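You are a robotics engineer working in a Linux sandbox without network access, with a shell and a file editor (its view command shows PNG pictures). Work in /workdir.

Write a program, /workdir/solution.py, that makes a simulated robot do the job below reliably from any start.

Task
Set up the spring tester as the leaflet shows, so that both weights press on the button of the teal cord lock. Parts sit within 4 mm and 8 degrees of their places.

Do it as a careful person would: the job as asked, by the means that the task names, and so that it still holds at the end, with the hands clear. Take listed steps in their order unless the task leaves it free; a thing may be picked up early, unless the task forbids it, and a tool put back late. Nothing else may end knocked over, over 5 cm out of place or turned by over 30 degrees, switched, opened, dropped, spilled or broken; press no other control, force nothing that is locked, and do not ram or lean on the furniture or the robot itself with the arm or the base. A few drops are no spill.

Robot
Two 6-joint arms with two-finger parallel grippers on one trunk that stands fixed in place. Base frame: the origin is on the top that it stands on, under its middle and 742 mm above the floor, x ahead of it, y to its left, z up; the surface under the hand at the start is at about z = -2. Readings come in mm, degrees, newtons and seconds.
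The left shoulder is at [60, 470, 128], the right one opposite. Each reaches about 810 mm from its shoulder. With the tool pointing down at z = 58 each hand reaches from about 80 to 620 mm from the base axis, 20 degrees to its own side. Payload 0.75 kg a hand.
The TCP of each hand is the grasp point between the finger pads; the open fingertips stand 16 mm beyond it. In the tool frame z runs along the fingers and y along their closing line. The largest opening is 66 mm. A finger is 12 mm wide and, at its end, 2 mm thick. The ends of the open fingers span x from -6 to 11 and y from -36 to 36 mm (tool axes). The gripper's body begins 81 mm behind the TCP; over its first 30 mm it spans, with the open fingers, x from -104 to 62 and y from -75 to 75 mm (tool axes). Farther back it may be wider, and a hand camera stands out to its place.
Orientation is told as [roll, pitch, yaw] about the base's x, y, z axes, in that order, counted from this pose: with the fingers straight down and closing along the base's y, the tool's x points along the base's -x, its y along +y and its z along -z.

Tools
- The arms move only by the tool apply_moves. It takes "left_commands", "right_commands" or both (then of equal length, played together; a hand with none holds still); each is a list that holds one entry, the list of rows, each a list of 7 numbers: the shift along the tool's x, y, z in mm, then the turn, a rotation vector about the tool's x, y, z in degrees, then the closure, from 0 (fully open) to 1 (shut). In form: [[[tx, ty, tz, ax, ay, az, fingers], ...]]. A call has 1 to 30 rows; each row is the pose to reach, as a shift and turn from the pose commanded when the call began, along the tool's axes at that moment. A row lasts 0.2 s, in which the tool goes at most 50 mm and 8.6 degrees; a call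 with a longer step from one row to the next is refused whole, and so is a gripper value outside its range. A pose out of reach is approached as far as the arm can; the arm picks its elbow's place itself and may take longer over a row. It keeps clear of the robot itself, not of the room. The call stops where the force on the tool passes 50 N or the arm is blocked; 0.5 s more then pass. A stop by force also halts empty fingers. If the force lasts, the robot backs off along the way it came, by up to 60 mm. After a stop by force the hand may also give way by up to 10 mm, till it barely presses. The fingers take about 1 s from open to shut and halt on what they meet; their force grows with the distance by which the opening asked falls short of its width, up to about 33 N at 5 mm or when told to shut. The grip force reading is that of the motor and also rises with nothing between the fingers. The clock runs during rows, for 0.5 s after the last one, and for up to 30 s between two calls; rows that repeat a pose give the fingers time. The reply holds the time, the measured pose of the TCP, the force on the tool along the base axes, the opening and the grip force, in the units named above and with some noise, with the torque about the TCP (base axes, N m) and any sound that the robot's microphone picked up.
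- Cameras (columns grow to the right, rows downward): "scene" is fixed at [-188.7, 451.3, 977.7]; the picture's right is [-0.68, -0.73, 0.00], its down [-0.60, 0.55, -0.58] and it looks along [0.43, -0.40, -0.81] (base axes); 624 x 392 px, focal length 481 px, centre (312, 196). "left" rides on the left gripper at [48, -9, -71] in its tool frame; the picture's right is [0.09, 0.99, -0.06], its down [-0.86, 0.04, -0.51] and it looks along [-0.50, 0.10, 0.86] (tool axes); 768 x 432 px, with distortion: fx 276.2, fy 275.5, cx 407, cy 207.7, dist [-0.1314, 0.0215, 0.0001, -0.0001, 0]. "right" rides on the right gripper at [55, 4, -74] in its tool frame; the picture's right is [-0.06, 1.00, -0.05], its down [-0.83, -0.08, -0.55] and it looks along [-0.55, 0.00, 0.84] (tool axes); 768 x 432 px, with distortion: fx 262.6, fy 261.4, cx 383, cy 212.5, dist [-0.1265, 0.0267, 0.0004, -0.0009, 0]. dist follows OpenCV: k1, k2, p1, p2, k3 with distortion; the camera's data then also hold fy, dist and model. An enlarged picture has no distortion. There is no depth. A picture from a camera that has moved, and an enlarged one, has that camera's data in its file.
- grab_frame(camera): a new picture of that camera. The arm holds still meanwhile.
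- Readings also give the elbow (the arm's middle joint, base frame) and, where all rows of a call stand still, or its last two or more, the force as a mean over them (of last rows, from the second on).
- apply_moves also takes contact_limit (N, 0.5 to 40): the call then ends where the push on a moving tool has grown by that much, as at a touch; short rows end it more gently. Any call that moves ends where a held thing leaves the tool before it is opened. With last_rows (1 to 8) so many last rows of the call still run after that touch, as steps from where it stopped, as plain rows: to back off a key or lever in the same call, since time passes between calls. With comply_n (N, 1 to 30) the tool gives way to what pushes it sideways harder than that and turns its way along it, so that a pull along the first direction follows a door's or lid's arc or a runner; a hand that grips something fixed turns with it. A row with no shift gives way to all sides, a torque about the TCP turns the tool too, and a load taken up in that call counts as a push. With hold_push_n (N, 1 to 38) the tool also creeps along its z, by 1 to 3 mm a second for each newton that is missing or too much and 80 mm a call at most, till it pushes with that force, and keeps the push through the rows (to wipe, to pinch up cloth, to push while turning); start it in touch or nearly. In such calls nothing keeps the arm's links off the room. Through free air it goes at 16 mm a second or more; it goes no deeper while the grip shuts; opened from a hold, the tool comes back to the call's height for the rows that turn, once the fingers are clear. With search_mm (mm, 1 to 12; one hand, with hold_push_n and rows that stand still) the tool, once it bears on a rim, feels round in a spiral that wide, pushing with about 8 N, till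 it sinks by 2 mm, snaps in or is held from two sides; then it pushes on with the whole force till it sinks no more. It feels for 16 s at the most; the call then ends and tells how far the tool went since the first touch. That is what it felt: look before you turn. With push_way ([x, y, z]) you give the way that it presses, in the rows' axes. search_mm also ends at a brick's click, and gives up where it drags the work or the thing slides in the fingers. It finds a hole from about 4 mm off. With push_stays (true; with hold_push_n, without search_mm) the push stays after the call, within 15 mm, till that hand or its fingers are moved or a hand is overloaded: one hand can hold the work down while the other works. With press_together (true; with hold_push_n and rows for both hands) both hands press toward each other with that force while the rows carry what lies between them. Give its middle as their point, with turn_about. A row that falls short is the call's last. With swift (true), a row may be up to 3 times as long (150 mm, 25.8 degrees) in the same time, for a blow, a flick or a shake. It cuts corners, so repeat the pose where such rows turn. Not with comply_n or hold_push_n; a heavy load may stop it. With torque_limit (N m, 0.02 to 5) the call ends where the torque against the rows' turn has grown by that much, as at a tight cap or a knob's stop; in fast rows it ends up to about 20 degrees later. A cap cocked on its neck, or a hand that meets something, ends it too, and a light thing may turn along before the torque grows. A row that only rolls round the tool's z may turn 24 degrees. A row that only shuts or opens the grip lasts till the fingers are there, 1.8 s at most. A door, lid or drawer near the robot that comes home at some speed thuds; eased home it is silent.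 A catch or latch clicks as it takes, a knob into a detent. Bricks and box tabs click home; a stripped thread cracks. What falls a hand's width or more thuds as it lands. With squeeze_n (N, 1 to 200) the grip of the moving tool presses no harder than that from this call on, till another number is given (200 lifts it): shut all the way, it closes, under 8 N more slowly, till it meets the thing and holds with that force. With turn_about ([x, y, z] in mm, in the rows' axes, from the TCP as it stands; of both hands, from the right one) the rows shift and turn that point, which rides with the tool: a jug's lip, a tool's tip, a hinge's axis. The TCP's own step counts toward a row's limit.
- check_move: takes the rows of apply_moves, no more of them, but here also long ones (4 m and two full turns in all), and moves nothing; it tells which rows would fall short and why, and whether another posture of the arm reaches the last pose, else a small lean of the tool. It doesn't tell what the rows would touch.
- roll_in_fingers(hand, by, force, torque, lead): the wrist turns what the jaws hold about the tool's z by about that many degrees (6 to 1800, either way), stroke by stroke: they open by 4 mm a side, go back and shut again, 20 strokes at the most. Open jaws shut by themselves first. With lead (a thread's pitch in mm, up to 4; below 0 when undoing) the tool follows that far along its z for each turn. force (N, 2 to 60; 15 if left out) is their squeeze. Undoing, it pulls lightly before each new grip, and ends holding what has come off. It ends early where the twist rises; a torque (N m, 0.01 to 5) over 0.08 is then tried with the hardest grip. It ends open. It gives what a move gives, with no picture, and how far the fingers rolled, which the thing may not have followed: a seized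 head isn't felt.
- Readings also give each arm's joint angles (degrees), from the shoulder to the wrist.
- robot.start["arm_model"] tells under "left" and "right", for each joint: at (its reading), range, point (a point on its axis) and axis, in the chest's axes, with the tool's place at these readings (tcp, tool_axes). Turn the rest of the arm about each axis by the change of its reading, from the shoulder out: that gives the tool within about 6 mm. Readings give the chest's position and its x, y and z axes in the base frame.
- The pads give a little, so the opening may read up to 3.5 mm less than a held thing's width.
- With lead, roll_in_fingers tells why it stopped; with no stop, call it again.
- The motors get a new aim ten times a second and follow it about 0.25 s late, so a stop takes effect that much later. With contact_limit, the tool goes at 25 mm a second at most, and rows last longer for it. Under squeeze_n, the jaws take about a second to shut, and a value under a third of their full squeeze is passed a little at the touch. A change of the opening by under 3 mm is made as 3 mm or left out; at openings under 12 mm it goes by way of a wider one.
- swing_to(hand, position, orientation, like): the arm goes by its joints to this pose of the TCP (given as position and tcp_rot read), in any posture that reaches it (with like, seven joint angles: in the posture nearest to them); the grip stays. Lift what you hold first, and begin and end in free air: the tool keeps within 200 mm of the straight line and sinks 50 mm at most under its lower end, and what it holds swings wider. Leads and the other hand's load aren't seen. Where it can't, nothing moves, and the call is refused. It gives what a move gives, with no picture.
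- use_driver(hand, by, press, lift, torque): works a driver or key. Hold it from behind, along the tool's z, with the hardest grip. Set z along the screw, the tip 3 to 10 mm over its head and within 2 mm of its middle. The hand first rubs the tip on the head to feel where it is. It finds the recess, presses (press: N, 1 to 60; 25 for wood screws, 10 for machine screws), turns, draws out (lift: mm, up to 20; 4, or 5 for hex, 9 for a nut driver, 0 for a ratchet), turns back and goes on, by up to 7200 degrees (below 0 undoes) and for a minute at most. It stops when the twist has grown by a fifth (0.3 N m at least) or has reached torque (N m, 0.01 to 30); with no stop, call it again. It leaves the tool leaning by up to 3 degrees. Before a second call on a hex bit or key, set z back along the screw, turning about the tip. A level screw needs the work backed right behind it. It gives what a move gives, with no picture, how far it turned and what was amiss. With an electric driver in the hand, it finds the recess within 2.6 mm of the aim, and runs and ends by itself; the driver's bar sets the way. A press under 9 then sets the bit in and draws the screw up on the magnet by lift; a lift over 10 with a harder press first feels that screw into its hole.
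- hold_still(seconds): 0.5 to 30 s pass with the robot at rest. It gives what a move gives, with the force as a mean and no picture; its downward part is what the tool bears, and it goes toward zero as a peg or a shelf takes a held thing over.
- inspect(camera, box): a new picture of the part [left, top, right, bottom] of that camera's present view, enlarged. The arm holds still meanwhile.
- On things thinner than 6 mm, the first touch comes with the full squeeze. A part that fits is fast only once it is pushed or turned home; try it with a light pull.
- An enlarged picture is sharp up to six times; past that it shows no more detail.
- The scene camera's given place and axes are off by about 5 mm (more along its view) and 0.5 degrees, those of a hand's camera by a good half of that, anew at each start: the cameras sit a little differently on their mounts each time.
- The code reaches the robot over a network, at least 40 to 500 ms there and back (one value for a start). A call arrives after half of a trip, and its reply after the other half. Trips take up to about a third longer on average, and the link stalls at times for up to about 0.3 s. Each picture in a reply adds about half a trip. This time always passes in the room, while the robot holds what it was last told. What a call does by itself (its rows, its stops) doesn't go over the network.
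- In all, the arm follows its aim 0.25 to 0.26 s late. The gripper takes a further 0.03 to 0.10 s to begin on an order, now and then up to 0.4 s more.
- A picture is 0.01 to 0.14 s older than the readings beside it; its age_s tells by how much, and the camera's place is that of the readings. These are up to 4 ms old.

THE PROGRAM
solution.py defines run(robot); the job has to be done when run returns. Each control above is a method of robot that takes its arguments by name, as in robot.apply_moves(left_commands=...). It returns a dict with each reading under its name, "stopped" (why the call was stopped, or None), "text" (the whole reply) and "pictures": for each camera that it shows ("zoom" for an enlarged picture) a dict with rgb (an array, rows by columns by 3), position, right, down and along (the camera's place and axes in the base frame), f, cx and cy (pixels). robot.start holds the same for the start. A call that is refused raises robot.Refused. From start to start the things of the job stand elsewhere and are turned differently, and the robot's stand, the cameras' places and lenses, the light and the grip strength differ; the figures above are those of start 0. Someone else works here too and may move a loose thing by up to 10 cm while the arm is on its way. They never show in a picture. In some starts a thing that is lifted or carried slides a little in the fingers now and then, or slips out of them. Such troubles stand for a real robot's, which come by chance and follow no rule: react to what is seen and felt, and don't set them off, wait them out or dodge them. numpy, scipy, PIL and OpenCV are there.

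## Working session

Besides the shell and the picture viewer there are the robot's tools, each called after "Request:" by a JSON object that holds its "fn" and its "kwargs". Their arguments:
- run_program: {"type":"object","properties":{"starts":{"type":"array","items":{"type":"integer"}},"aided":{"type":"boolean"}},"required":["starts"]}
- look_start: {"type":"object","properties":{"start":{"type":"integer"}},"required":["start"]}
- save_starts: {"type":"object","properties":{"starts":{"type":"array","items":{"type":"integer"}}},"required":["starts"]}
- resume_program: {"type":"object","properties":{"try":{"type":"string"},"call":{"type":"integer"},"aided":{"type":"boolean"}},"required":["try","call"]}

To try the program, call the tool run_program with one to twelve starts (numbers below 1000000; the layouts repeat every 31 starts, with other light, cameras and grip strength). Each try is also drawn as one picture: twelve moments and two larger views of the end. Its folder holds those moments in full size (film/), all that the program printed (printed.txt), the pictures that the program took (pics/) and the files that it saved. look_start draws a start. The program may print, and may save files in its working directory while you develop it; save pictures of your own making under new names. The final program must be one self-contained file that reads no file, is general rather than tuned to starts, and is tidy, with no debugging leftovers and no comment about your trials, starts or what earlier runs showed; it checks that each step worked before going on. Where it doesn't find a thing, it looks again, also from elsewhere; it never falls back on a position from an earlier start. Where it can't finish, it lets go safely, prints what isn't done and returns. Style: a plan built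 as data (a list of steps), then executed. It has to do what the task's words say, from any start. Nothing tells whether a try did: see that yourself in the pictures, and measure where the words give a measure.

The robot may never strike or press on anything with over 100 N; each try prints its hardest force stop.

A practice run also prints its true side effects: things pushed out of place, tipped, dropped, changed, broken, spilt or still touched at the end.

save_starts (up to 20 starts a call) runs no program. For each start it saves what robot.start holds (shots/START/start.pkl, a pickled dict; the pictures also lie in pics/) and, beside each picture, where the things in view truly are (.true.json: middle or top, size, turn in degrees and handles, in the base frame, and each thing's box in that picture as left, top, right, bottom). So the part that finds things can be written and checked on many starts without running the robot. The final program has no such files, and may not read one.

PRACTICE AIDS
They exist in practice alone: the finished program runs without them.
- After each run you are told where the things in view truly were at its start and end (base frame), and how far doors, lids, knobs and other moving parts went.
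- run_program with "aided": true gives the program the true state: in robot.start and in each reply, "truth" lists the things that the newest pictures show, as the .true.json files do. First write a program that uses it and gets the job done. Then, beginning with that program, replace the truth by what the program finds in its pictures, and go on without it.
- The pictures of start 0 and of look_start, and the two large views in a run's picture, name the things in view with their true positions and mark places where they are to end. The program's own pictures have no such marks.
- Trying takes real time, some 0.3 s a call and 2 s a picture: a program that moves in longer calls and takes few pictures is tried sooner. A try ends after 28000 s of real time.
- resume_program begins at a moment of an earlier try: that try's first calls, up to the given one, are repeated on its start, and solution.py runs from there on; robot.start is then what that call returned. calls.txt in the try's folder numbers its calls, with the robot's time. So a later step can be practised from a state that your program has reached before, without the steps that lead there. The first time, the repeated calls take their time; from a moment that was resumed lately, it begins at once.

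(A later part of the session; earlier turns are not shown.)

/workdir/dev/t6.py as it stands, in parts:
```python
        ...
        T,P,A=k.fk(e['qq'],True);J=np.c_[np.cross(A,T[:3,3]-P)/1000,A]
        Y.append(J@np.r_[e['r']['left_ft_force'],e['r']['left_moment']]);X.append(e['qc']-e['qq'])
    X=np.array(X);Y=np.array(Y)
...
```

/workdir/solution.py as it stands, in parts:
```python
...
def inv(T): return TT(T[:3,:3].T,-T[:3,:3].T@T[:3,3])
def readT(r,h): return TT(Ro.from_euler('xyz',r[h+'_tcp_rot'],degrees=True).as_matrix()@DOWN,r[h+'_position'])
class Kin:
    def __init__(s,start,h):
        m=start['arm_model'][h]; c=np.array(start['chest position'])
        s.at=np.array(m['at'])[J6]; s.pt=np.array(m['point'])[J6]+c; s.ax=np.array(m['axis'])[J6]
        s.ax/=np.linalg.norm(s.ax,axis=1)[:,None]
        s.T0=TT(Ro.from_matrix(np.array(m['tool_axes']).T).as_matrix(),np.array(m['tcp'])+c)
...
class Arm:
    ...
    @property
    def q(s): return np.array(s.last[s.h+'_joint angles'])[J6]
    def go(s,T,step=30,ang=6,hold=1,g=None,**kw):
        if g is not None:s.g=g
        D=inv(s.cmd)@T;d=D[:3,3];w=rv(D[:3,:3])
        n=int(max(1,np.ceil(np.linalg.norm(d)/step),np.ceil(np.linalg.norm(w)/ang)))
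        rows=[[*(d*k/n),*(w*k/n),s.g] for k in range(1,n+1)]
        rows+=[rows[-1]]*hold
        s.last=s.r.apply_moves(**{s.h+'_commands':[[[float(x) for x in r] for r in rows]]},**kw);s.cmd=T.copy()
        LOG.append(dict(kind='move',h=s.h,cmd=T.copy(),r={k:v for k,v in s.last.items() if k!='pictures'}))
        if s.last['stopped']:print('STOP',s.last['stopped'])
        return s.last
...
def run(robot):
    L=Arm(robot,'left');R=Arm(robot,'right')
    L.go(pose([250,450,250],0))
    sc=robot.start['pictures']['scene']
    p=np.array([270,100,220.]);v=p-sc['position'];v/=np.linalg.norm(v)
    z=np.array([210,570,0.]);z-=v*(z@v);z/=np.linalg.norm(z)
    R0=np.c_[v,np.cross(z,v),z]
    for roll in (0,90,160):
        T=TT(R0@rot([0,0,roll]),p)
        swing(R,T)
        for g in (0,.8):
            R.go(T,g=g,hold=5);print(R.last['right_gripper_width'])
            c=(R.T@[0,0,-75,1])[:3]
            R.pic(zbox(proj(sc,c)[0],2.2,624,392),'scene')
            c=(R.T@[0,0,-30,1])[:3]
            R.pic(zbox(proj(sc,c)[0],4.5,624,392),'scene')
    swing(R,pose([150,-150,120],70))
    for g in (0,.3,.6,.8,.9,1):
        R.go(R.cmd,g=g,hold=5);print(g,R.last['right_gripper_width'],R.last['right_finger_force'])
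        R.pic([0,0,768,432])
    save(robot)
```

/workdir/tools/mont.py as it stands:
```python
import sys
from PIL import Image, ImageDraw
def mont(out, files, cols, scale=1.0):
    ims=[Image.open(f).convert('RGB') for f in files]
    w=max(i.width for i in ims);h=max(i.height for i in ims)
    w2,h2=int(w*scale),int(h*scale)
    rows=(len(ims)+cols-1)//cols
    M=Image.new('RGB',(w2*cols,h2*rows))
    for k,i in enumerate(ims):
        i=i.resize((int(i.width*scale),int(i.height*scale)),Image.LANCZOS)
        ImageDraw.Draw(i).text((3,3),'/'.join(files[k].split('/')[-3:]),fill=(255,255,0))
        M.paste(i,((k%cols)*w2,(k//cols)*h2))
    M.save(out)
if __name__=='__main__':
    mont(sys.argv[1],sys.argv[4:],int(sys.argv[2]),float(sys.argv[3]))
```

View /workdir/v/a.png

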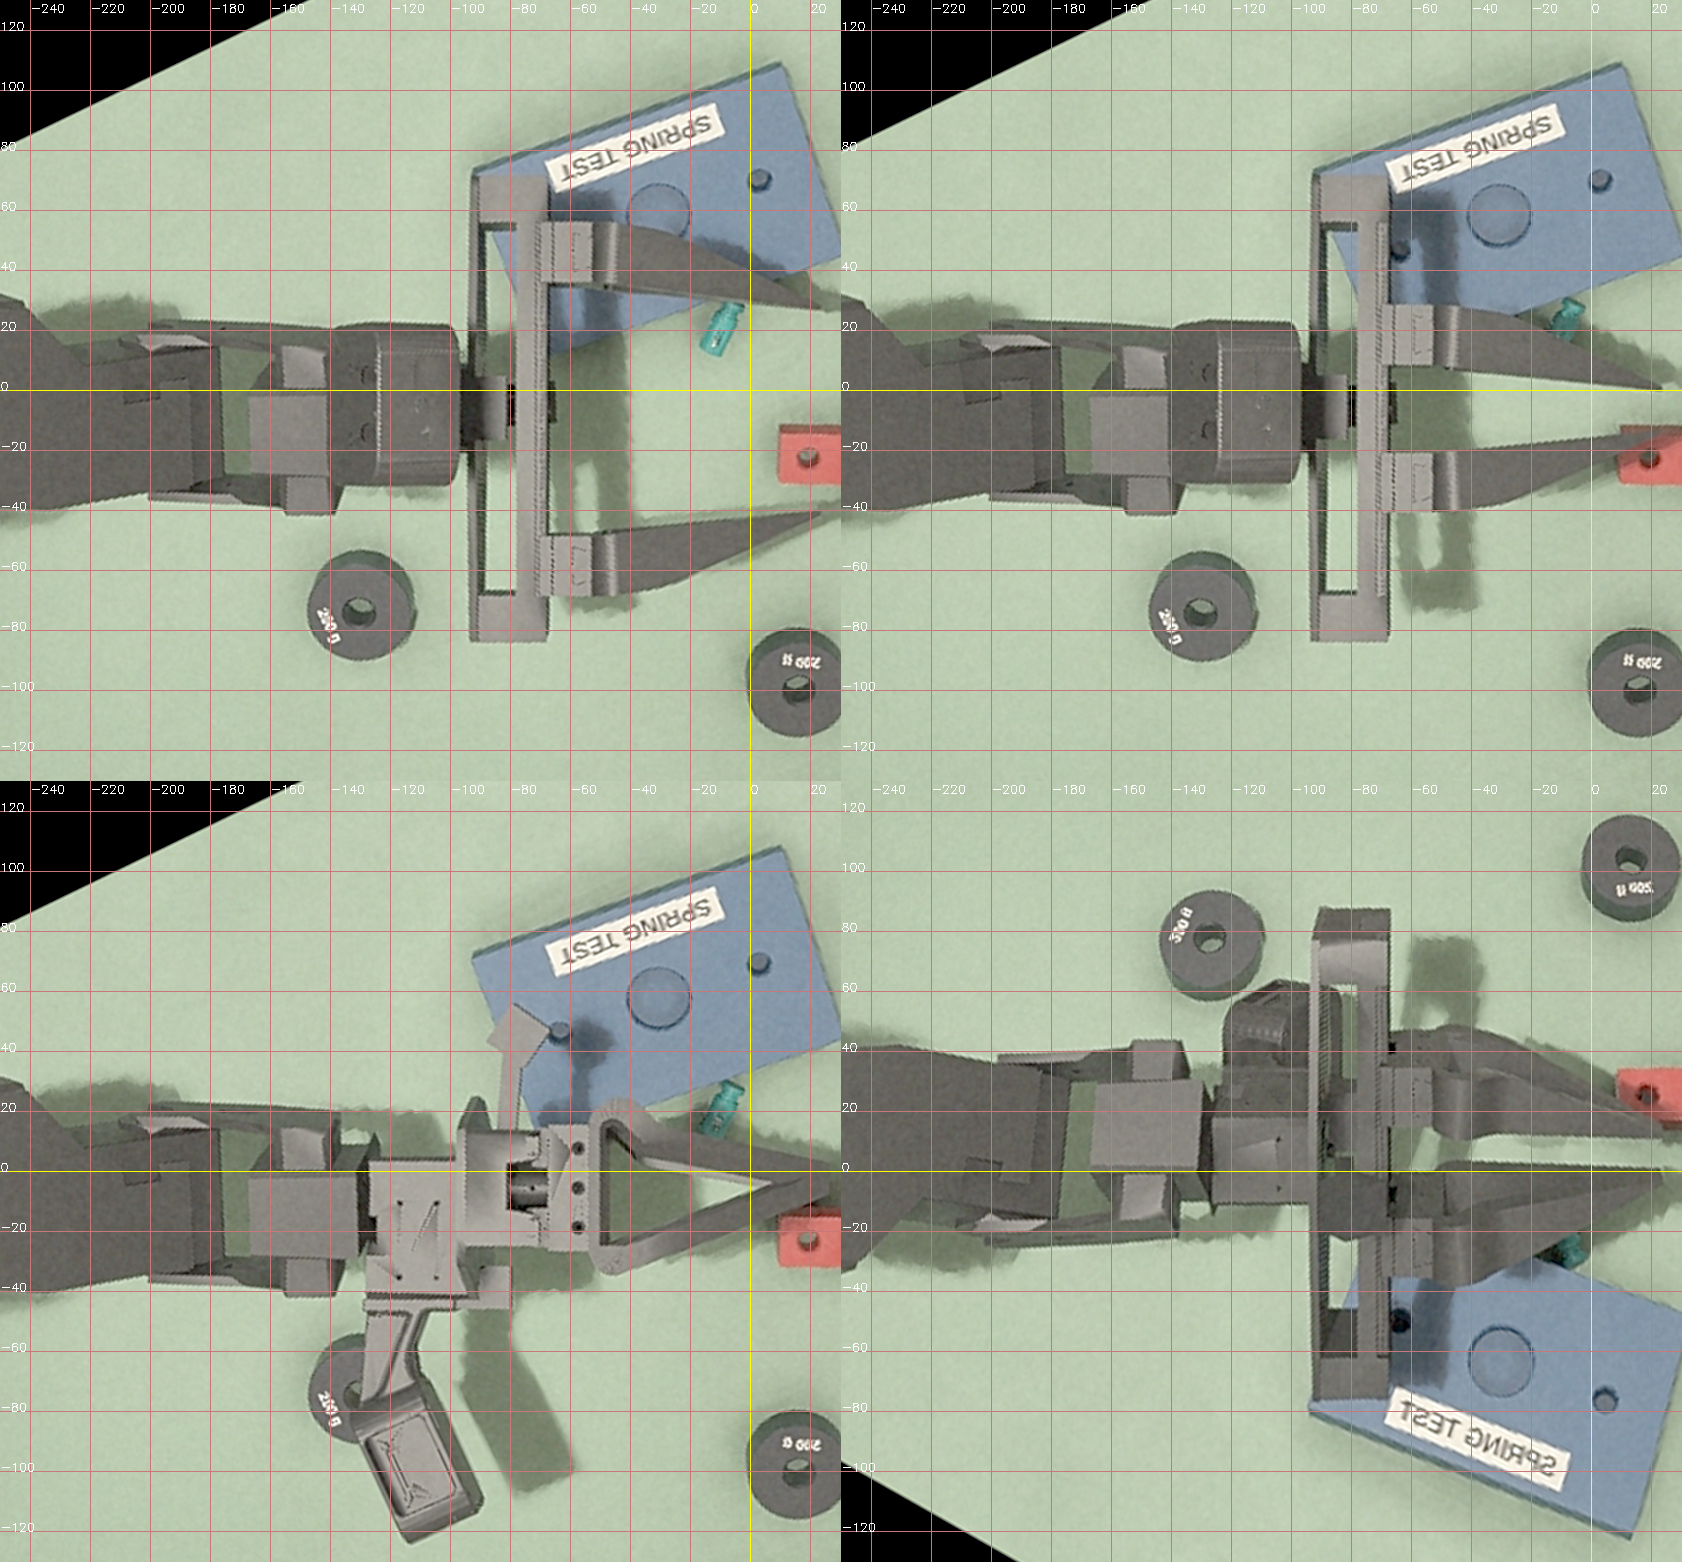

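View /workdir/v/b.png

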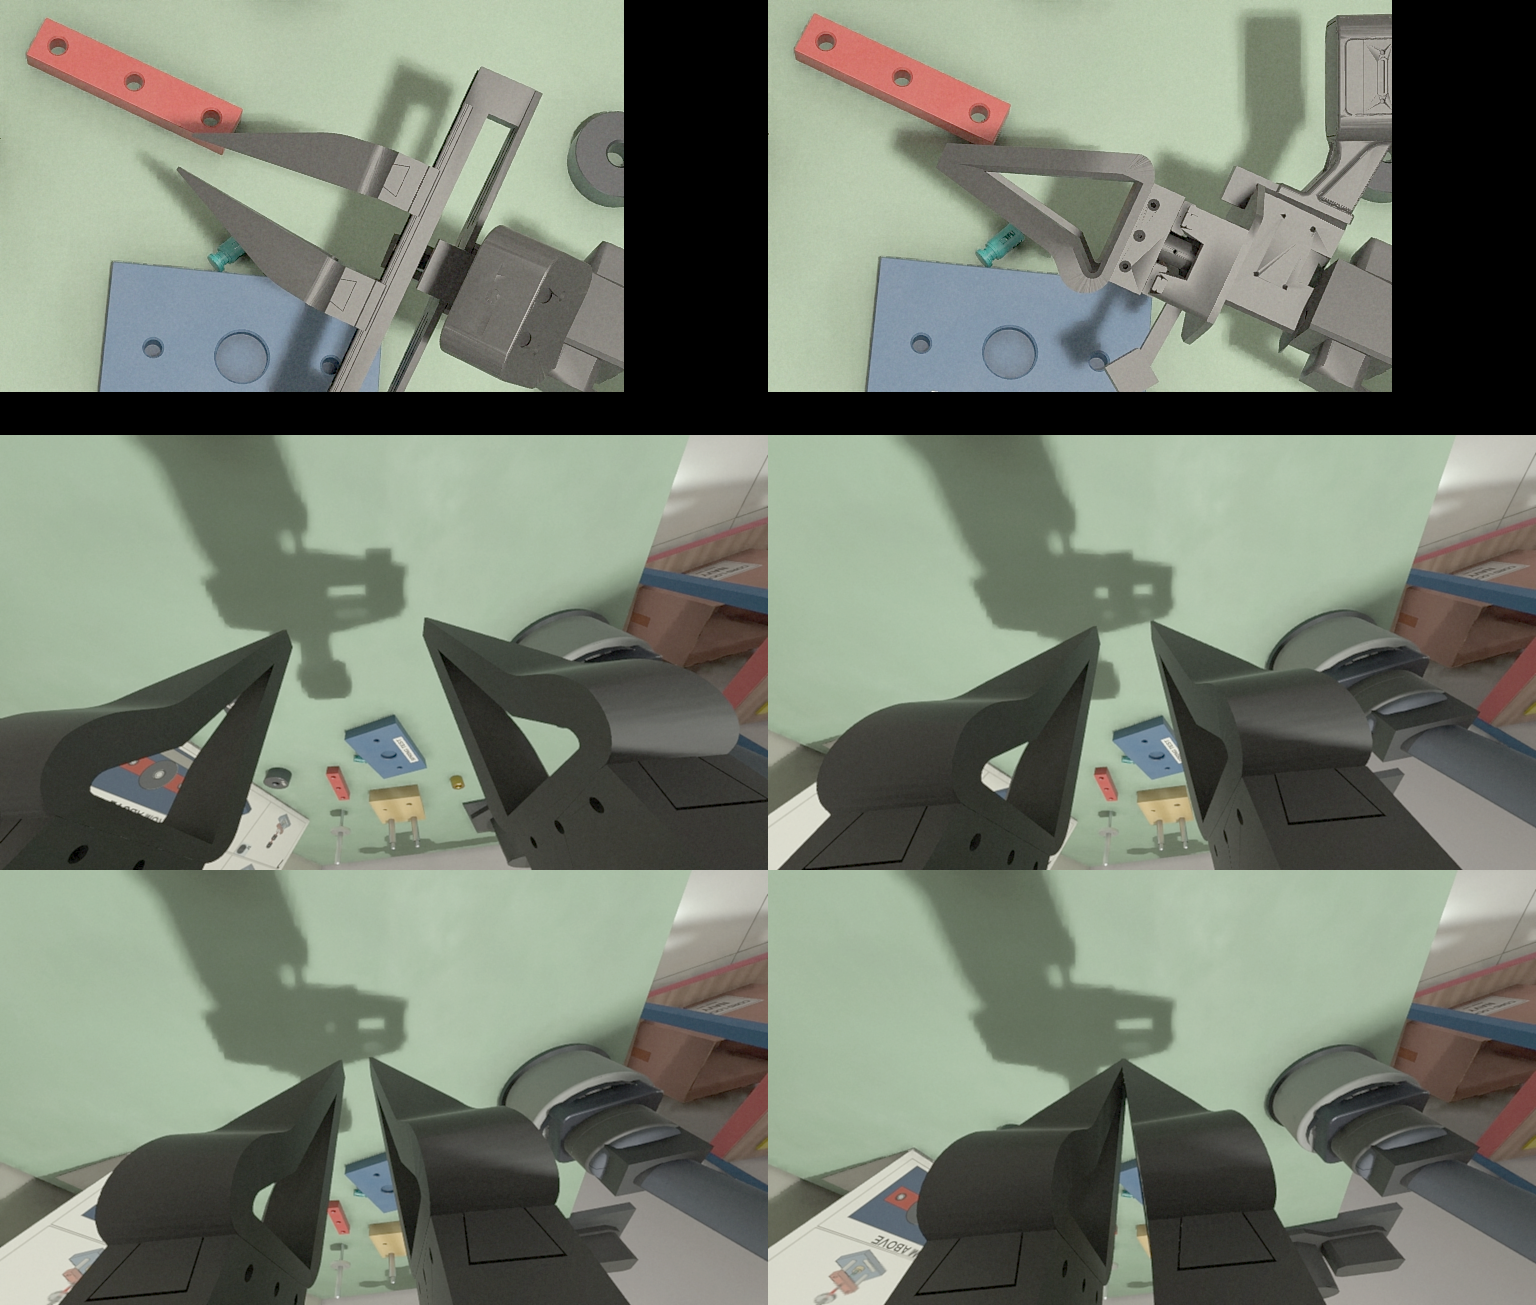

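```bash
cd /workdir; mkdir -p src; cat > src/a_geom.py <<'E'
"""Sets up the spring tester: nest, cord lock, two posts, bridge, push rod and two weights.

Units are mm, degrees and newtons. A pose is a 4 x 4 matrix in the base frame.
"""
import itertools

import cv2
import numpy as np
from scipy.optimize import least_squares
from scipy.spatial.transform import Rotation

# ---------------------------------------------------------------- geometry

X, Y, Z = np.eye(3)
TOOL_DOWN = np.diag([-1.0, 1.0, -1.0])
norm = np.linalg.norm


class Trouble(Exception):
    """A step did not work out."""


def unit(v):
    return v / (norm(v, axis=-1, keepdims=True) + 1e-12)


def turn(vector):
    return cv2.Rodrigues(np.radians(np.asarray(vector, float)))[0]


def turn_vector(matrix):
    return Rotation.from_matrix(matrix[..., :3, :3]).as_rotvec(degrees=True)


def turns_about(axis, angles):
    """Rotation matrices about coordinate axis 0, 1 or 2, for an array of angles."""
    c, s = np.cos(np.radians(angles)), np.sin(np.radians(angles))
    out = np.zeros(np.shape(angles) + (3, 3))
    i, j = (axis + 1) % 3, (axis + 2) % 3
    out[..., axis, axis] = 1
    out[..., i, i], out[..., j, j], out[..., i, j], out[..., j, i] = c, c, -s, s
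    return out


def frame(axes=np.eye(3), origin=(0, 0, 0)):
    out = np.zeros(np.broadcast_shapes(np.shape(axes)[:-2], np.shape(origin)[:-1]) + (4, 4))
    out[..., :3, :3], out[..., :3, 3], out[..., 3, 3] = axes, origin, 1
    return out


def shift(vector):
    return frame(origin=vector)


def nudge(six):
    return frame(turn(six[3:]), six[:3])


def as_six(pose):
    return np.concatenate([pose[..., :3, 3], turn_vector(pose)], -1)


def inverse(pose):
    return np.linalg.inv(pose)


def carry(pose, points):
    return np.asarray(points) @ pose[:3, :3].T + pose[:3, 3]


def angle_between(a, b):
    return np.degrees(np.arccos(np.clip((unit(a) * unit(b)).sum(-1), -1, 1)))


def swing(a, b):
    """The smallest turn that takes direction a to direction b."""
    return turn(unit(np.cross(a, b)) * angle_between(a, b))


def heading(v):
    return np.degrees(np.arctan2(v[..., 1], v[..., 0]))


def between(a, b, count):
    """Poses on the straight way from a (left out) to b."""
    step = as_six(inverse(a) @ b)
    return np.array([a @ nudge(step * k / count) for k in range(1, count + 1)])


E
cat > src/b_arm.py <<'E'
# ---------------------------------------------------------------- arms

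WIDEST = 66.0
FLANGE = np.array([[0.0, 0, 1], [0, 1, 0], [-1, 0, 0]])
STIFFNESS = np.array([0.9, 2.4, 2.6, 1.5, 1.5, 0.25])  # N m per degree that a joint lags
SAG = 0.14  # degrees of lag per N m of the arm's own weight
FRICTION = np.array([0.25, 0.15, 0.15, 0.1, 0.13, 0.3])  # degrees of lag without load
LOAD_FRICTION = 0.07  # and per N m of load


class Arm:
    """One arm. `q` holds the motors' angles; `offsets` turns them into the links' true angles."""

    def __init__(self, robot, side):
        self.robot, self.side = robot, side
        model = robot.start["arm_model"][side]
        points = np.array(model["point"] + [model["tcp"]]) + robot.start["chest position"]
        self.shoulder = points[1]
        self.lengths = norm(np.diff(points[[1, 3, 5, 7]], axis=0), axis=1)
        self.offsets = np.zeros(6)
        self.trim = np.zeros(6)
        self.take(robot.start)
        self.told_mount = inverse(self.chain(self.q)[0]) @ camera_pose(robot.start["pictures"][side])
        self.mount = self.told_mount
        self.command = None
        self.closure = 0.0
        self.load = 0.0

    def chain(self, q):
        """The tool's pose, and a point and the axis of each joint."""
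        q = np.asarray(q, float)
        axes, place, points, directions = np.eye(3), self.shoulder + 0 * q[..., :3], [], []
        for joint, (axis, length) in enumerate(zip((2, 1, 1, 0, 1, 0), (0, *self.lengths[:2], 0, 0, self.lengths[2]))):
            axes = axes @ turns_about(axis, q[..., joint])
            points.append(place)
            directions.append(axes[..., axis])
            place = place + length * axes[..., 0]
        return frame(axes @ FLANGE, place), np.stack(points, -2), np.stack(directions, -2)

    def angles(self, pose):
        """Link angles for tool poses; the elbow's is 0 where a pose is out of reach."""
        upper, fore, hand = self.lengths
        wrist = pose[..., :3, 3] - hand * pose[..., :3, 2] - self.shoulder
        waist = heading(wrist)
        bend = np.arccos(np.clip(((wrist ** 2).sum(-1) - upper ** 2 - fore ** 2) / (2 * upper * fore), -1, 1))
        lift = -np.degrees(np.arctan2(wrist[..., 2], norm(wrist[..., :2], axis=-1))
                           + np.arctan2(fore * np.sin(bend), upper + fore * np.cos(bend)))
        bend = np.degrees(bend)
        rest = np.swapaxes(turns_about(2, waist) @ turns_about(1, lift + bend), -1, -2) @ pose[..., :3, :3] @ FLANGE.T
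        wrists = np.degrees([np.arctan2(rest[..., 1, 0], -rest[..., 2, 0]), np.arccos(np.clip(rest[..., 0, 0], -1, 1)),
                             np.arctan2(rest[..., 0, 1], rest[..., 0, 2])])
        return np.stack([waist, lift, bend, *wrists], -1)

    def tool(self, q=None):
        return self.chain((self.q if q is None else q) + self.offsets)[0]

    def solve(self, pose):
        return self.angles(pose) - self.offsets

    def torques(self, q, force, point=(0, 0, 0)):
        """Joint torques (N m) of a force on a point given in the tool's frame."""
        pose, points, axes = self.chain(q)
        lever = (pose @ np.append(point, 1))[..., None, :3] - points
        return (axes * np.cross(lever, force)).sum(-1) / 1000

    def own_weight(self, q):
        pose, points, axes = self.chain(q)
        total = self.torques(q, -9.8 * Z, (-9, 0, -120))
        for joint, weight in ((1, 7.8), (2, 7.4)):
            lever = points[..., joint:joint + 2, :].mean(-2, keepdims=True) - points
            total = total + (axes * np.cross(lever, -weight * Z)).sum(-1) / 1000 * (np.arange(6) <= joint)
        return total

    def take(self, reply):
        axes = Rotation.from_euler("xyz", reply[self.side + "_tcp_rot"], degrees=True).as_matrix() @ TOOL_DOWN
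        self.q = self.angles(frame(axes, reply[self.side + "_position"]))
        self.opening = reply[self.side + "_gripper_width"]
        self.reply = reply

    def aims(self, path, ways=0.0, press=0.0):
        """Poses to command so that soft, rubbing joints come to `path`, going their `ways`."""
        weight, burden = self.own_weight(path), self.torques(path, -self.load * Z)
        rub = FRICTION + LOAD_FRICTION * abs(weight + burden)
        push = np.reshape(press, (-1, 1)) * self.torques(path, -Z)
        return self.chain(path - SAG * weight + (push - burden) / STIFFNESS + rub * ways + self.trim)[0]

    def synchronise(self):
        """Rows count from the commanded pose, so give the arm a known one where it stands."""
        aim = self.aims(self.q[None])[0]
        self.take(self.robot.swing_to(
            hand=self.side, position=aim[:3, 3].tolist(), like=self.reply[self.side + "_joint angles"],
            orientation=Rotation.from_matrix(aim[:3, :3] @ TOOL_DOWN).as_euler("xyz", degrees=True).tolist()))
        self.command = aim

    def send(self, aims, closures=None, **options):
        if self.command is None:
            self.synchronise()
        closures = np.full(len(aims), self.closure) if closures is None else closures
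        for first in range(0, len(aims), 30):
            part = slice(first, first + 30)
            rows = np.column_stack([as_six(inverse(self.command) @ aims[part]), closures[part]])
            self.take(self.robot.apply_moves(**{self.side + "_commands": [rows.tolist()]}, **options))
            self.command, self.closure = aims[part][-1], closures[part][-1]
            if self.reply["stopped"]:
                self.command = None
                raise Trouble(f"the {self.side} arm stopped: {self.reply['stopped']}")

    def follow(self, path, press=0.0, relax=True):
        """Runs through joint angles, a row for each, and then takes the strain off the joints."""
        steps = np.diff(np.vstack([self.q, path]), axis=0)
        moving = np.cumsum(abs(steps[::-1]), 0)[::-1] > 0.04
        ways = np.sign(steps) * (moving | (abs(steps).sum(0) > 0.3))
        press = np.broadcast_to(press, len(path))
        tail = [1.0, 0.0] if relax else [1.0]
        self.send(self.aims(np.vstack([path] + [path[-1]] * len(tail)), np.vstack([ways, np.outer(tail, ways[-1])]),
                            np.append(press, np.multiply(tail, press[-1]))))

    def line(self, goal, step=15.0, **options):
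        start = self.tool()
        gap = as_six(inverse(start) @ goal)
        count = int(np.ceil(max(norm(gap[:3]) / step, norm(gap[3:]) / 5, 1)))
        self.follow(self.solve(between(start, goal, count)), **options)

    def settle(self, goal, within=0.6, point=(0, 0, 12), tries=6):
        """Steps toward a pose until a point of the tool is that close, height counting less."""
        target = self.solve(goal)
        for _ in range(tries):
            if norm((carry(self.tool(), point) - carry(goal, point)) * (1, 1, 0.5)) < within:
                break
            self.follow(target[None])
            self.trim = np.clip(self.trim + 0.4 * (target - self.q), -0.6, 0.6)

    def fingers(self, opening, rows=1, **options):
        """Opens or shuts the fingers over so many rows and waits for them."""
        closures = np.linspace(1 - min(self.opening / WIDEST, 1), 1 - opening / WIDEST, rows + 1)[1:]
        closures = np.clip(np.append(closures, [closures[-1]] * 2), 0, 1)
        self.send(np.repeat(self.aims(self.q[None]), len(closures), 0), closures, **options)


def camera_pose(picture):
    axes = np.column_stack([picture["right"], picture["down"], picture["along"]])
    return frame(Rotation.from_matrix(axes).as_matrix(), picture["position"])


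E
cat > dev/exp_tail.py <<'E'
import pickle
np.set_printoptions(suppress=True,precision=2,linewidth=200)
LOG=[]
def proj(p,X):
    X=np.atleast_2d(X)-p['position'];z=X@p['along'];x=X@p['right']/z;y=X@p['down']/z
    if p.get('dist') is not None:
        k1,k2,p1,p2,k3=p['dist'];r=x*x+y*y;g=1+k1*r+k2*r*r+k3*r**3
        x,y=x*g+2*p1*x*y+p2*(r+2*x*x),y*g+p1*(r+2*y*y)+2*p2*x*y
    return np.c_[p['cx']+p['f']*x,p['cy']+p.get('fy',p['f'])*y]
def zbox(uv,k,W=768,H=432):
    w,h=W/k,H/k
    l=min(max(uv[0]-w/2,0),W-w);t=min(max(uv[1]-h/2,0),H-h)
    return [int(x) for x in(l,t,l+w,t+h)]
def snap(a,P,k,tag=''):
    p=a.robot.start['pictures'][a.side]
    uv=proj(p,carry(camera_pose(p)@inverse(a.tool()@a.mount),P))[0]
    r=a.robot.inspect(camera=a.side,box=zbox(uv,k))
    LOG.append(dict(tag=tag,pic=dict(r['pictures']['zoom']),cam=a.tool()@a.mount,tools={b.side:(b.tool(),b.opening) for b in ARMS},truth=r.get('truth'),side=a.side))
    pickle.dump(LOG,open('log.pkl','wb'))
    return r.get('truth')
def tp(a,p,tilt=0,roll=0,yaw=None,tip=(3,0,13)):
    yaw=heading(np.array(p)-a.shoulder) if yaw is None else yaw
    return frame(turn(Z*yaw)@turn(-Y*tilt)@TOOL_DOWN@turn(Z*roll),p)@shift(-np.array(tip))
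def jgo(a,T):
    q=a.solve(T);n=int(abs(q-a.q).sum()/7+abs(q-a.q).max()/8)+2
    a.follow(np.linspace(a.q,q,n+1)[1:])
def rep(a,T,tag):
    print(tag,as_six(inverse(T)@a.tool()),a.opening,a.reply[a.side+'_finger_force'],a.reply[a.side+'_ft_force'],a.trim)
def tr(t,name):print('   ',[(x['centre'],x.get('tilt'),x.get('yaw')) for x in t if x['name']==name])
ARMS=[]
def setup(robot):
    L=Arm(robot,'left');R=Arm(robot,'right');ARMS.extend([L,R])
    L.offsets=np.array([2.51,-0.44,0.22,-5.1,1.38,2.21]);R.offsets=np.array([.4,.42,.1,-2.31,.57,1.17])
    L.mount=L.mount@nudge(np.array([.3,-1,2.2,-.23,.07,.08]));R.mount=R.mount@nudge(np.array([3.6,1.1,-2.1,.08,-.08,-.07]))
    return L,R
E
cat src/a_geom.py src/b_arm.py dev/exp_tail.py > solution.py; cat >> solution.py <<'E'
def run(robot):
    L,R=setup(robot)
    jgo(R,tp(R,[215,-35,110],55))
    show=np.array([240,70,130.])
    for name,p,w,tilt in (('tester post',[275,329,45],14,0),('tester post',[324,320,45],14,25),('push rod',[429,281,68],10,10),('brass nest',[156,240,4],24,0),('ring weight',[446,79,2],44,10)):
        T=tp(L,p,tilt,yaw=-80 if 'post' in name else None);H=shift([0,0,110])@T
        jgo(L,H);rep(L,H,'hover');L.fingers(min(66,w+22))
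        U=shift([0,0,30])@T;L.line(U);rep(L,U,'line');L.settle(U);rep(L,U,'settle')
        L.line(T,6);rep(L,T,'down');L.settle(T);rep(L,T,'settle')
        snap(L,p,2,'before')
        L.fingers(0,8);rep(L,T,'shut')
        tr(snap(L,p,2,'shut'),name)
        L.line(U,5);L.line(H);rep(L,H,'up')
        S=tp(L,show,tilt,yaw=-25);jgo(L,S);rep(L,S,'show')
        tr(snap(L,show-15*Z,2,'held'),name);snap(R,show-18*Z,2.5,'side')
        jgo(L,H);L.line(U);L.settle(U);L.line(T,5);rep(L,T,'back');L.fingers(min(66,w+22),4);L.line(U,6);L.line(H)
E
```

```text
(no output)
```

Request:
{"fn": "run_program", "kwargs": {"starts": [1], "aided": true}}

```text
start 1: the program ran to its end; ended at 332 s after 149 calls; force stops 0; side effects: none; picture: runs/008_start1/film.png
truly, at the start (base frame, mm): tester base middle [232.0, 82.0, 4.0], turned -88.0 degrees; brass nest middle [156.0, 240.0, 3.0], turned -152.0 degrees; cord lock middle [289.0, 91.0, 1.0], turned -42.0 degrees; tester post middle [275.0, 329.0, 37.0], turned -178.0 degrees; tester post middle [324.0, 320.0, 37.0], turned 37.0 degrees; guide bridge middle [362.0, 151.0, 2.0], turned -108.0 degrees; push rod middle [429.0, 281.0, 41.0], turned 118.0 degrees; ring weight middle [357.0, -87.0, 4.0], turned 7.0 degrees; ring weight middle [446.0, 79.0, 4.0], turned -110.0 degrees; teal lock button middle [280.0, 98.0, 1.0], slid to -0.0 (shut 0.0, open 4.0); tester rack middle [291.0, 283.0, 6.0], turned -101.0 degrees; leaflet middle [607.0, 73.0, 128.0], turned -94.0 degrees; large lock barrel middle [189.0, -300.0, 21.0], turned -94.0 degrees; large lock barrel middle [171.0, -334.0, 21.0], turned -154.0 degrees; barrel rack middle [171.0, -334.0, 4.0], turned -119.0 degrees; large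 lock barrel middle [153.0, -367.0, 21.0], turned -109.0 degrees
truly, at the end (base frame, mm): tester base middle [232.0, 82.0, 4.0], turned -88.0 degrees; brass nest middle [158.0, 240.0, 3.0], turned -151.0 degrees; cord lock middle [289.0, 91.0, 1.0], turned -42.0 degrees; tester post middle [279.0, 329.0, 37.0], turned 178.0 degrees; tester post middle [327.0, 319.0, 37.0], turned 37.0 degrees; guide bridge middle [362.0, 151.0, 2.0], turned -108.0 degrees; push rod middle [428.0, 281.0, 41.0], turned 118.0 degrees; ring weight middle [357.0, -87.0, 4.0], turned 7.0 degrees; ring weight middle [445.0, 77.0, 4.0], turned -110.0 degrees; leaflet middle [607.0, 73.0, 128.0], turned -94.0 degrees; teal lock button middle [280.0, 98.0, 1.0], slid to -0.0 (shut 0.0, open 4.0); tester rack middle [294.0, 283.0, 6.0], turned -102.0 degrees; barrel rack middle [171.0, -334.0, 4.0], turned -119.0 degrees; large lock barrel middle [153.0, -367.0, 21.0], turned -109.0 degrees
truly, parts that move: teal lock button slides from 0 (shut) to 4 (open) mm: -0 at the start, -0 to -0 on the way, -0 at the end
0.1 ] 9.9 21.5 [-3.5, 1.1, -3.3] [-0.08  0.11 -0.06 -0.14 -0.04  0.19]
show [ 1.95 -2.21  0.37 -0.15  0.29  0.17] 9.9 21.6 [-0.5, 0.9, -0.5] [-0.08  0.11 -0.06 -0.14 -0.04  0.19]
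    [([234.0, 72.0, 103.0], 0, 120.0)]
back [ 0.02  0.21 -1.7  -0.02  0.02 -0.16] 9.9 21.0 [2.1, -0.1, -0.5] [-0.1  -0.07 -0.1  -0.06  0.13  0.01]
hover [ 0.12  0.07 -1.35  0.13 -0.26  0.06] 32.1 0.0 [-0.5, -0.4, 0.6] [-0.1  -0.07 -0.1  -0.06  0.13  0.01]
line [-1.63 -0.55 -1.76 -0.16 -0.37 -0.1 ] 46.1 0.1 [-1.0, -1.0, 0.9] [-0.1  -0.07 -0.1  -0.06  0.13  0.01]
settle [-0.35 -0.58 -0.34  0.14 -0.21  0.09] 46.1 0.0 [1.8, -4.1, -1.4] [-0.01 -0.09 -0.08  0.    0.08 -0.02]
down [-0.06 -0.04 -1.28 -0.09 -0.19 -0.36] 46.1 0.1 [0.9, -0.7, -2.0] [-0.01 -0.09 -0.08  0.    0.08 -0.02]
settle [ 0.29 -0.21  0.66  0.01  0.19 -0.06] 46.1 0.1 [-0.7, 0.0, -2.4] [-0.   -0.02 -0.07  0.03 -0.1  -0.04]
shut [ 0.14 -0.46  0.65  0.1   0.1  -0.36] 23.1 24.6 [0.7, -3.6, 0.2] [-0.   -0.02 -0.07  0.03 -0.1  -0.04]
    [([158.0, 241.0, 3.0], 0, -151.0)]
up [ 0.58 -0.07 -0.01 -0.08 -0.04  0.15] 23.1 24.3 [-0.8, 2.6, -1.7] [-0.   -0.02 -0.07  0.03 -0.1  -0.04]
show [ 0.33 -0.51  0.44  0.14 -0.1   0.29] 23.1 24.3 [-0.3, 0.6, -1.4] [-0.   -0.02 -0.07  0.03 -0.1  -0.04]
    [([241.0, 70.0, 129.0], 0, -109.0)]
back [ 0.27 -0.53 -0.92  0.12 -0.22  0.04] 23.1 23.8 [-2.0, 3.3, 0.2] [ 0.1  -0.02 -0.12 -0.05 -0.02  0.13]
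hover [ 0.31  0.18 -1.36 -0.03  0.08  0.09] 45.6 0.1 [-3.4, 5.0, -2.1] [ 0.1  -0.02 -0.12 -0.05 -0.02  0.13]
line [-0.57 -0.08 -1.52  0.23 -0.08  0.  ] 65.6 0.1 [-3.8, 3.1, -0.7] [ 0.1  -0.02 -0.12 -0.05 -0.02  0.13]
settle [-0.45  0.23 -0.1  -0.17 -0.16  0.06] 65.6 0.1 [2.8, -3.9, -0.2] [ 0.06 -0.1  -0.1  -0.11  0.04  0.14]
down [-0.66 -0.55 -1.8   0.   -0.18  0.05] 65.6 0.0 [0.8, -0.1, -0.3] [ 0.06 -0.1  -0.1  -0.11  0.04  0.14]
settle [ 0.11 -0.35 -0.58  0.11  0.11  0.07] 65.6 0.0 [-3.3, 3.7, -2.4] [ 0.06 -0.1  -0.06 -0.06 -0.05  0.08]
shut [ 0.11  0.61 -0.52 -0.08  0.01  0.15] 43.5 25.0 [2.5, -2.9, -0.5] [ 0.06 -0.1  -0.06 -0.06 -0.05  0.08]
    [([357.0, -87.0, 4.0], 0, 7.0), ([446.0, 77.0, 4.0], 0, -110.0)]
up [ 0.49 -0.75  4.9   0.17  0.48  0.07] 43.5 25.4 [5.8, -5.3, -1.6] [ 0.06 -0.1  -0.06 -0.06 -0.05  0.08]
show [-0.05 -0.28  1.64 -0.08  0.17 -0.05] 43.5 24.5 [3.4, -7.9, -1.3] [ 0.06 -0.1  -0.06 -0.06 -0.05  0.08]
    [([357.0, -87.0, 4.0], 0, 7.0), ([240.0, 71.0, 131.0], 0, -90.0)]
back [ 0.33  0.09 -1.18 -0.01  0.02 -0.04] 43.5 24.7 [-2.7, 2.8, -2.9] [ 0.1  -0.28 -0.26  0.02  0.03  0.21]
```

```bash
cd /workdir; d=$(ls -d runs/* | tail -1); head -c 2500 $d/printed.txt; python3 tools/mont.py v/a.png 4 0.62 $d/pics/*zoom.png
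```

```text
hover [-1.4   0.01 -0.8  -0.06 -0.17  0.24] 66.0 0.2 [3.0, -2.4, 1.7] [0. 0. 0. 0. 0. 0.]
line [-0.43  0.42 -0.51 -0.26 -0.11 -0.07] 36.0 0.1 [-2.2, 2.7, 0.4] [0. 0. 0. 0. 0. 0.]
settle [-0.54  0.12 -0.16 -0.06 -0.12 -0.07] 36.0 0.0 [-0.7, 0.6, -0.2] [0.01 0.01 0.01 0.02 0.04 0.03]
down [-0.07  1.09 -0.96 -0.19  0.1  -0.06] 36.0 0.1 [1.1, 1.3, 0.6] [0.01 0.01 0.01 0.02 0.04 0.03]
settle [-0.03  0.23 -0.44  0.09 -0.03  0.13] 36.0 0.0 [0.9, -0.4, -1.2] [-0.01 -0.01  0.14 -0.04 -0.07  0.01]
shut [-0.4  -0.21 -0.47  0.19 -0.14  0.13] 12.9 22.9 [1.6, -1.3, -0.4] [-0.01 -0.01  0.14 -0.04 -0.07  0.01]
    [([278.0, 329.0, 38.0], 1, 178.0), ([327.0, 319.0, 37.0], 0, 35.0)]
up [ 0.58 -1.51  1.66  0.24  0.03  0.12] 12.9 22.4 [-0.3, -0.2, -1.7] [-0.01 -0.01  0.14 -0.04 -0.07  0.01]
show [ 0.29  0.69  1.4  -0.04  0.2   0.19] 12.8 22.4 [0.0, -0.8, -0.9] [-0.01 -0.01  0.14 -0.04 -0.07  0.01]
    [([239.0, 73.0, 120.0], 0, -127.0), ([326.0, 319.0, 37.0], 0, 36.0)]
back [-0.58  0.43 -3.2  -0.2  -0.34  0.16] 12.8 22.4 [-0.9, -0.2, 5.3] [-0.02 -0.11  0.12 -0.07 -0.07  0.08]
hover [-0.16 -0.51  0.14 -0.13  0.21  0.17] 36.4 0.0 [2.1, -2.6, 1.8] [-0.02 -0.11  0.12 -0.07 -0.07  0.08]
line [ 0.26 -0.68 -0.61 -0.06  0.14 -0.15] 36.4 0.1 [-0.1, 0.1, 1.0] [-0.02 -0.11  0.12 -0.07 -0.07  0.08]
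settle [-0.39 -0.29  0.24  0.03 -0.19  0.39] 36.4 0.0 [-1.4, 0.0, 0.4] [-0.01 -0.08  0.05 -0.17 -0.04  0.11]
down [-0.5   0.44 -0.78 -0.24 -0.06  0.11] 36.4 0.1 [1.0, -0.6, 0.5] [-0.01 -0.08  0.05 -0.17 -0.04  0.11]
settle [0.23 0.1  0.5  0.09 0.03 0.19] 36.4 0.1 [0.9, 0.0, -2.2] [ 0.01 -0.11  0.02 -0.23  0.03  0.12]
shut [0.66 0.13 0.45 0.03 0.14 0.29] 12.8 25.4 [1.1, 1.8, 0.2] [ 0.01 -0.11  0.02 -0.23  0.03  0.12]
    [([279.0, 329.0, 37.0], 0, 178.0), ([327.0, 319.0, 37.0], 0, 36.0)]
up [ 0.52 -1.26  1.21  0.24 -0.02  0.15] 12.8 25.1 [-1.6, -1.2, -2.5] [ 0.01 -0.11  0.02 -0.23  0.03  0.12]
show [ 1.5   0.17 -0.03  0.04  0.31  0.03] 12.8 25.8 [0.4, 0.3, -1.5] [ 0.01 -0.11  0.02 -0.23  0.03  0.12]
    [([278.0, 329.0, 37.0], 0, 178.0), ([239.0, 72.0, 123.0], 1, 92.0)]
back [-0.04 -0.07 -0.51  0.09 -0.08  0.2 ] 12.8 25.1 [-2.4, -0.4, -1.3] [-0.08 -0.07 -0.12 -0.2  -0.    0.04]
hover [ 0.17 -0.74 -0.58  0.25 -0.04  0.12] 35.9 0.1 [-1.8, 0.6, -1.1] [-0.08 -0.07 -0.12 -0.2  -0.    0.04]
line [-0.28 -0.7  -3.05  0.38 -0.29 -0.16] 32.0 0.0 [2.7, -1.7, 1.0] [-0.08 -0.07 -0.12 -0.2  -0.    0.04]
settle [-0.3  -0.05 -0.03  0.06 -0.17 -0.2 ] 32.0 0.0 [1.6, -0.7, -0.6] [-0.08  0.1  -0.16 -0.09 -0.09  0.
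```

View /workdir/v/a.png

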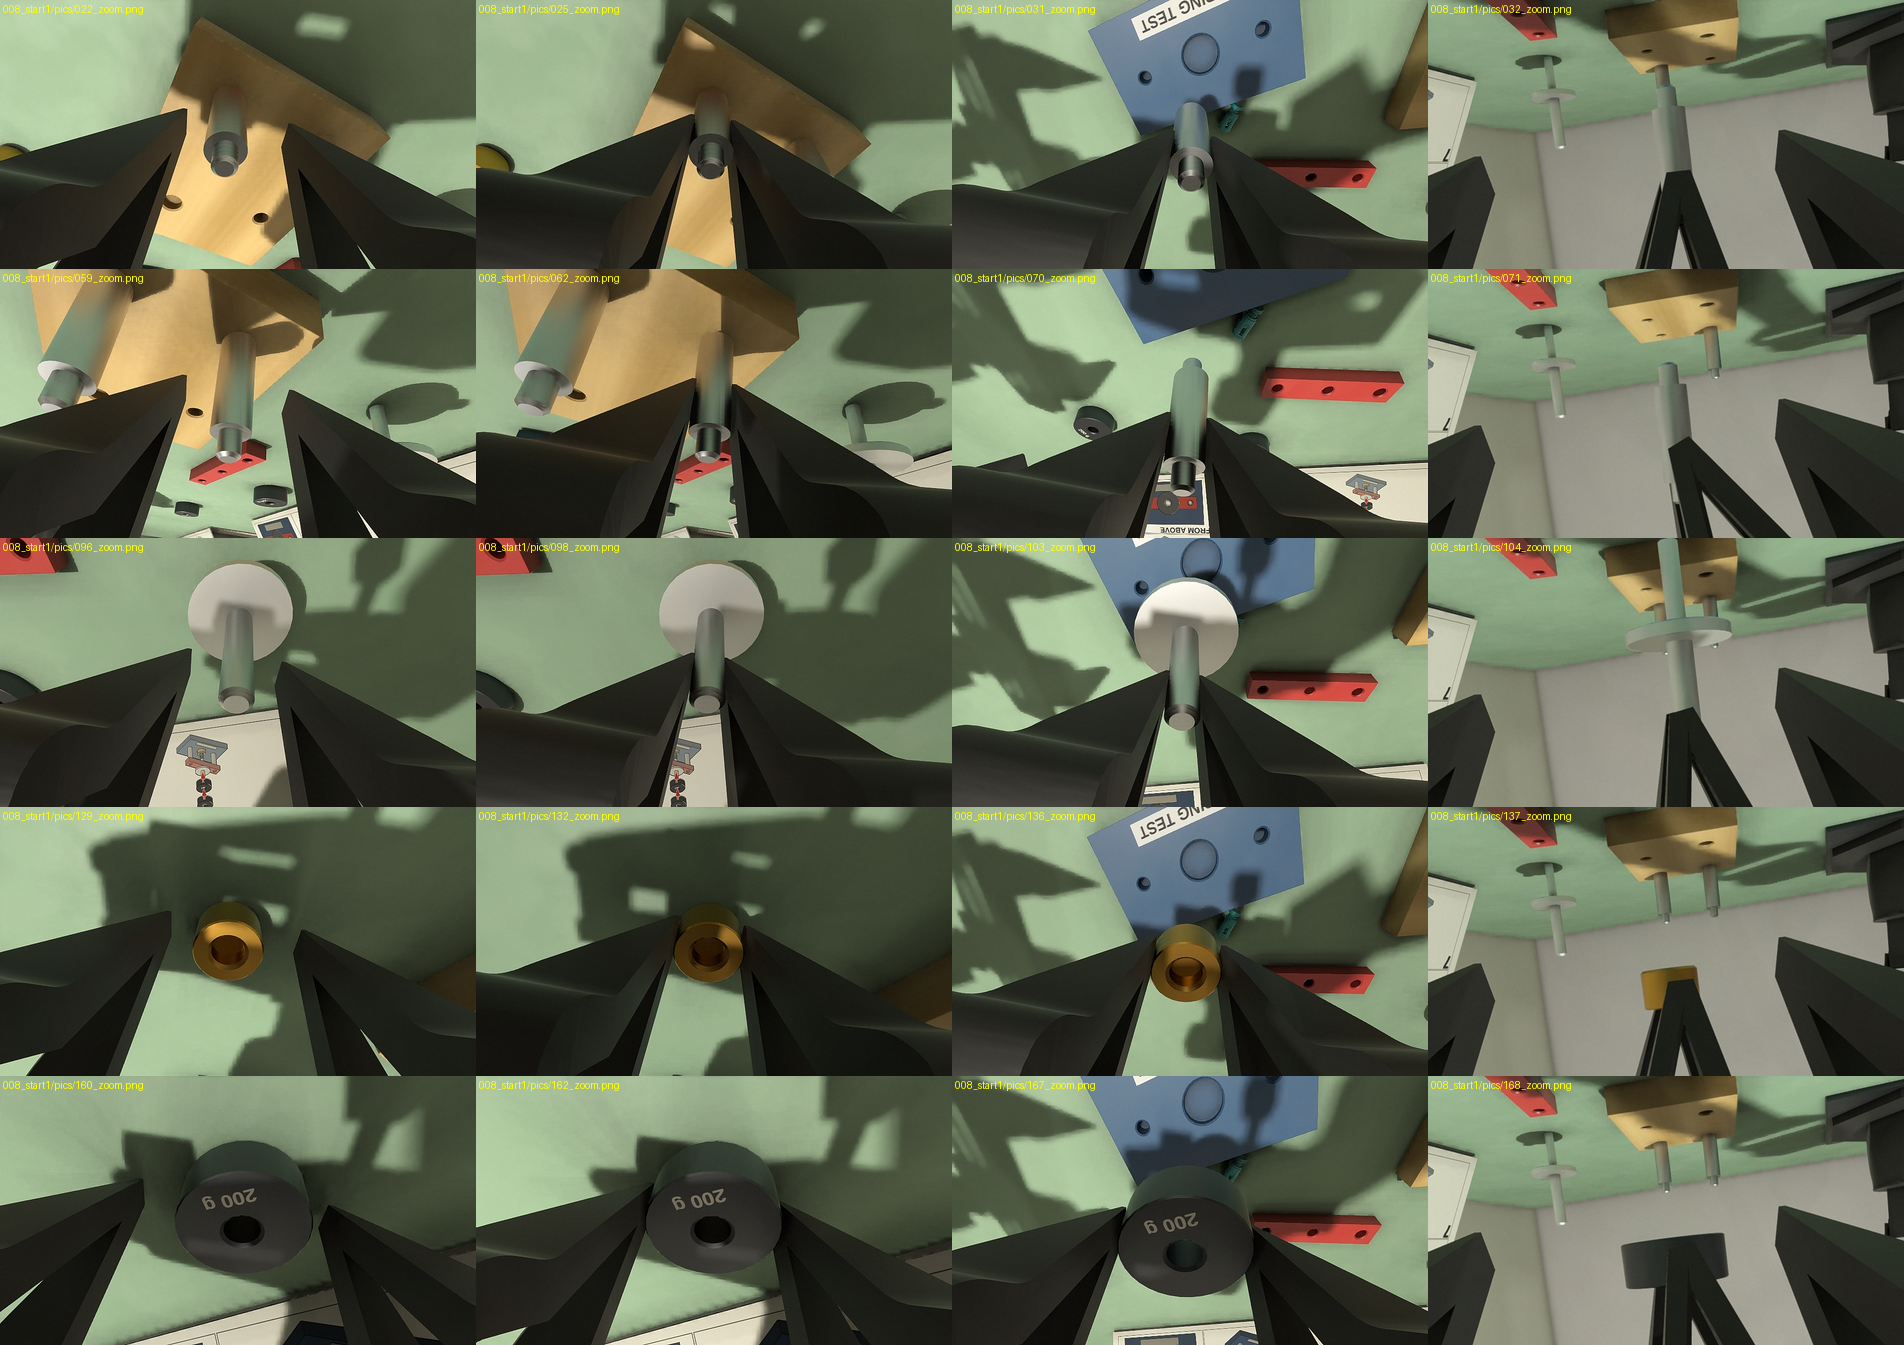

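Request:
{"fn": "save_starts", "kwargs": {"starts": [31,32,37,62,63,68]}}

```text
shots/31: start.pkl, pics/000_scene.true.json, pics/000_right.true.json, pics/000_left.true.json
shots/32: start.pkl, pics/000_scene.true.json, pics/000_right.true.json, pics/000_left.true.json
shots/37: start.pkl, pics/000_scene.true.json, pics/000_right.true.json, pics/000_left.true.json
shots/62: start.pkl, pics/000_scene.true.json, pics/000_right.true.json, pics/000_left.true.json
shots/63: start.pkl, pics/000_scene.true.json, pics/000_right.true.json, pics/000_left.true.json
shots/68: start.pkl, pics/000_scene.true.json, pics/000_right.true.json, pics/000_left.true.json
```

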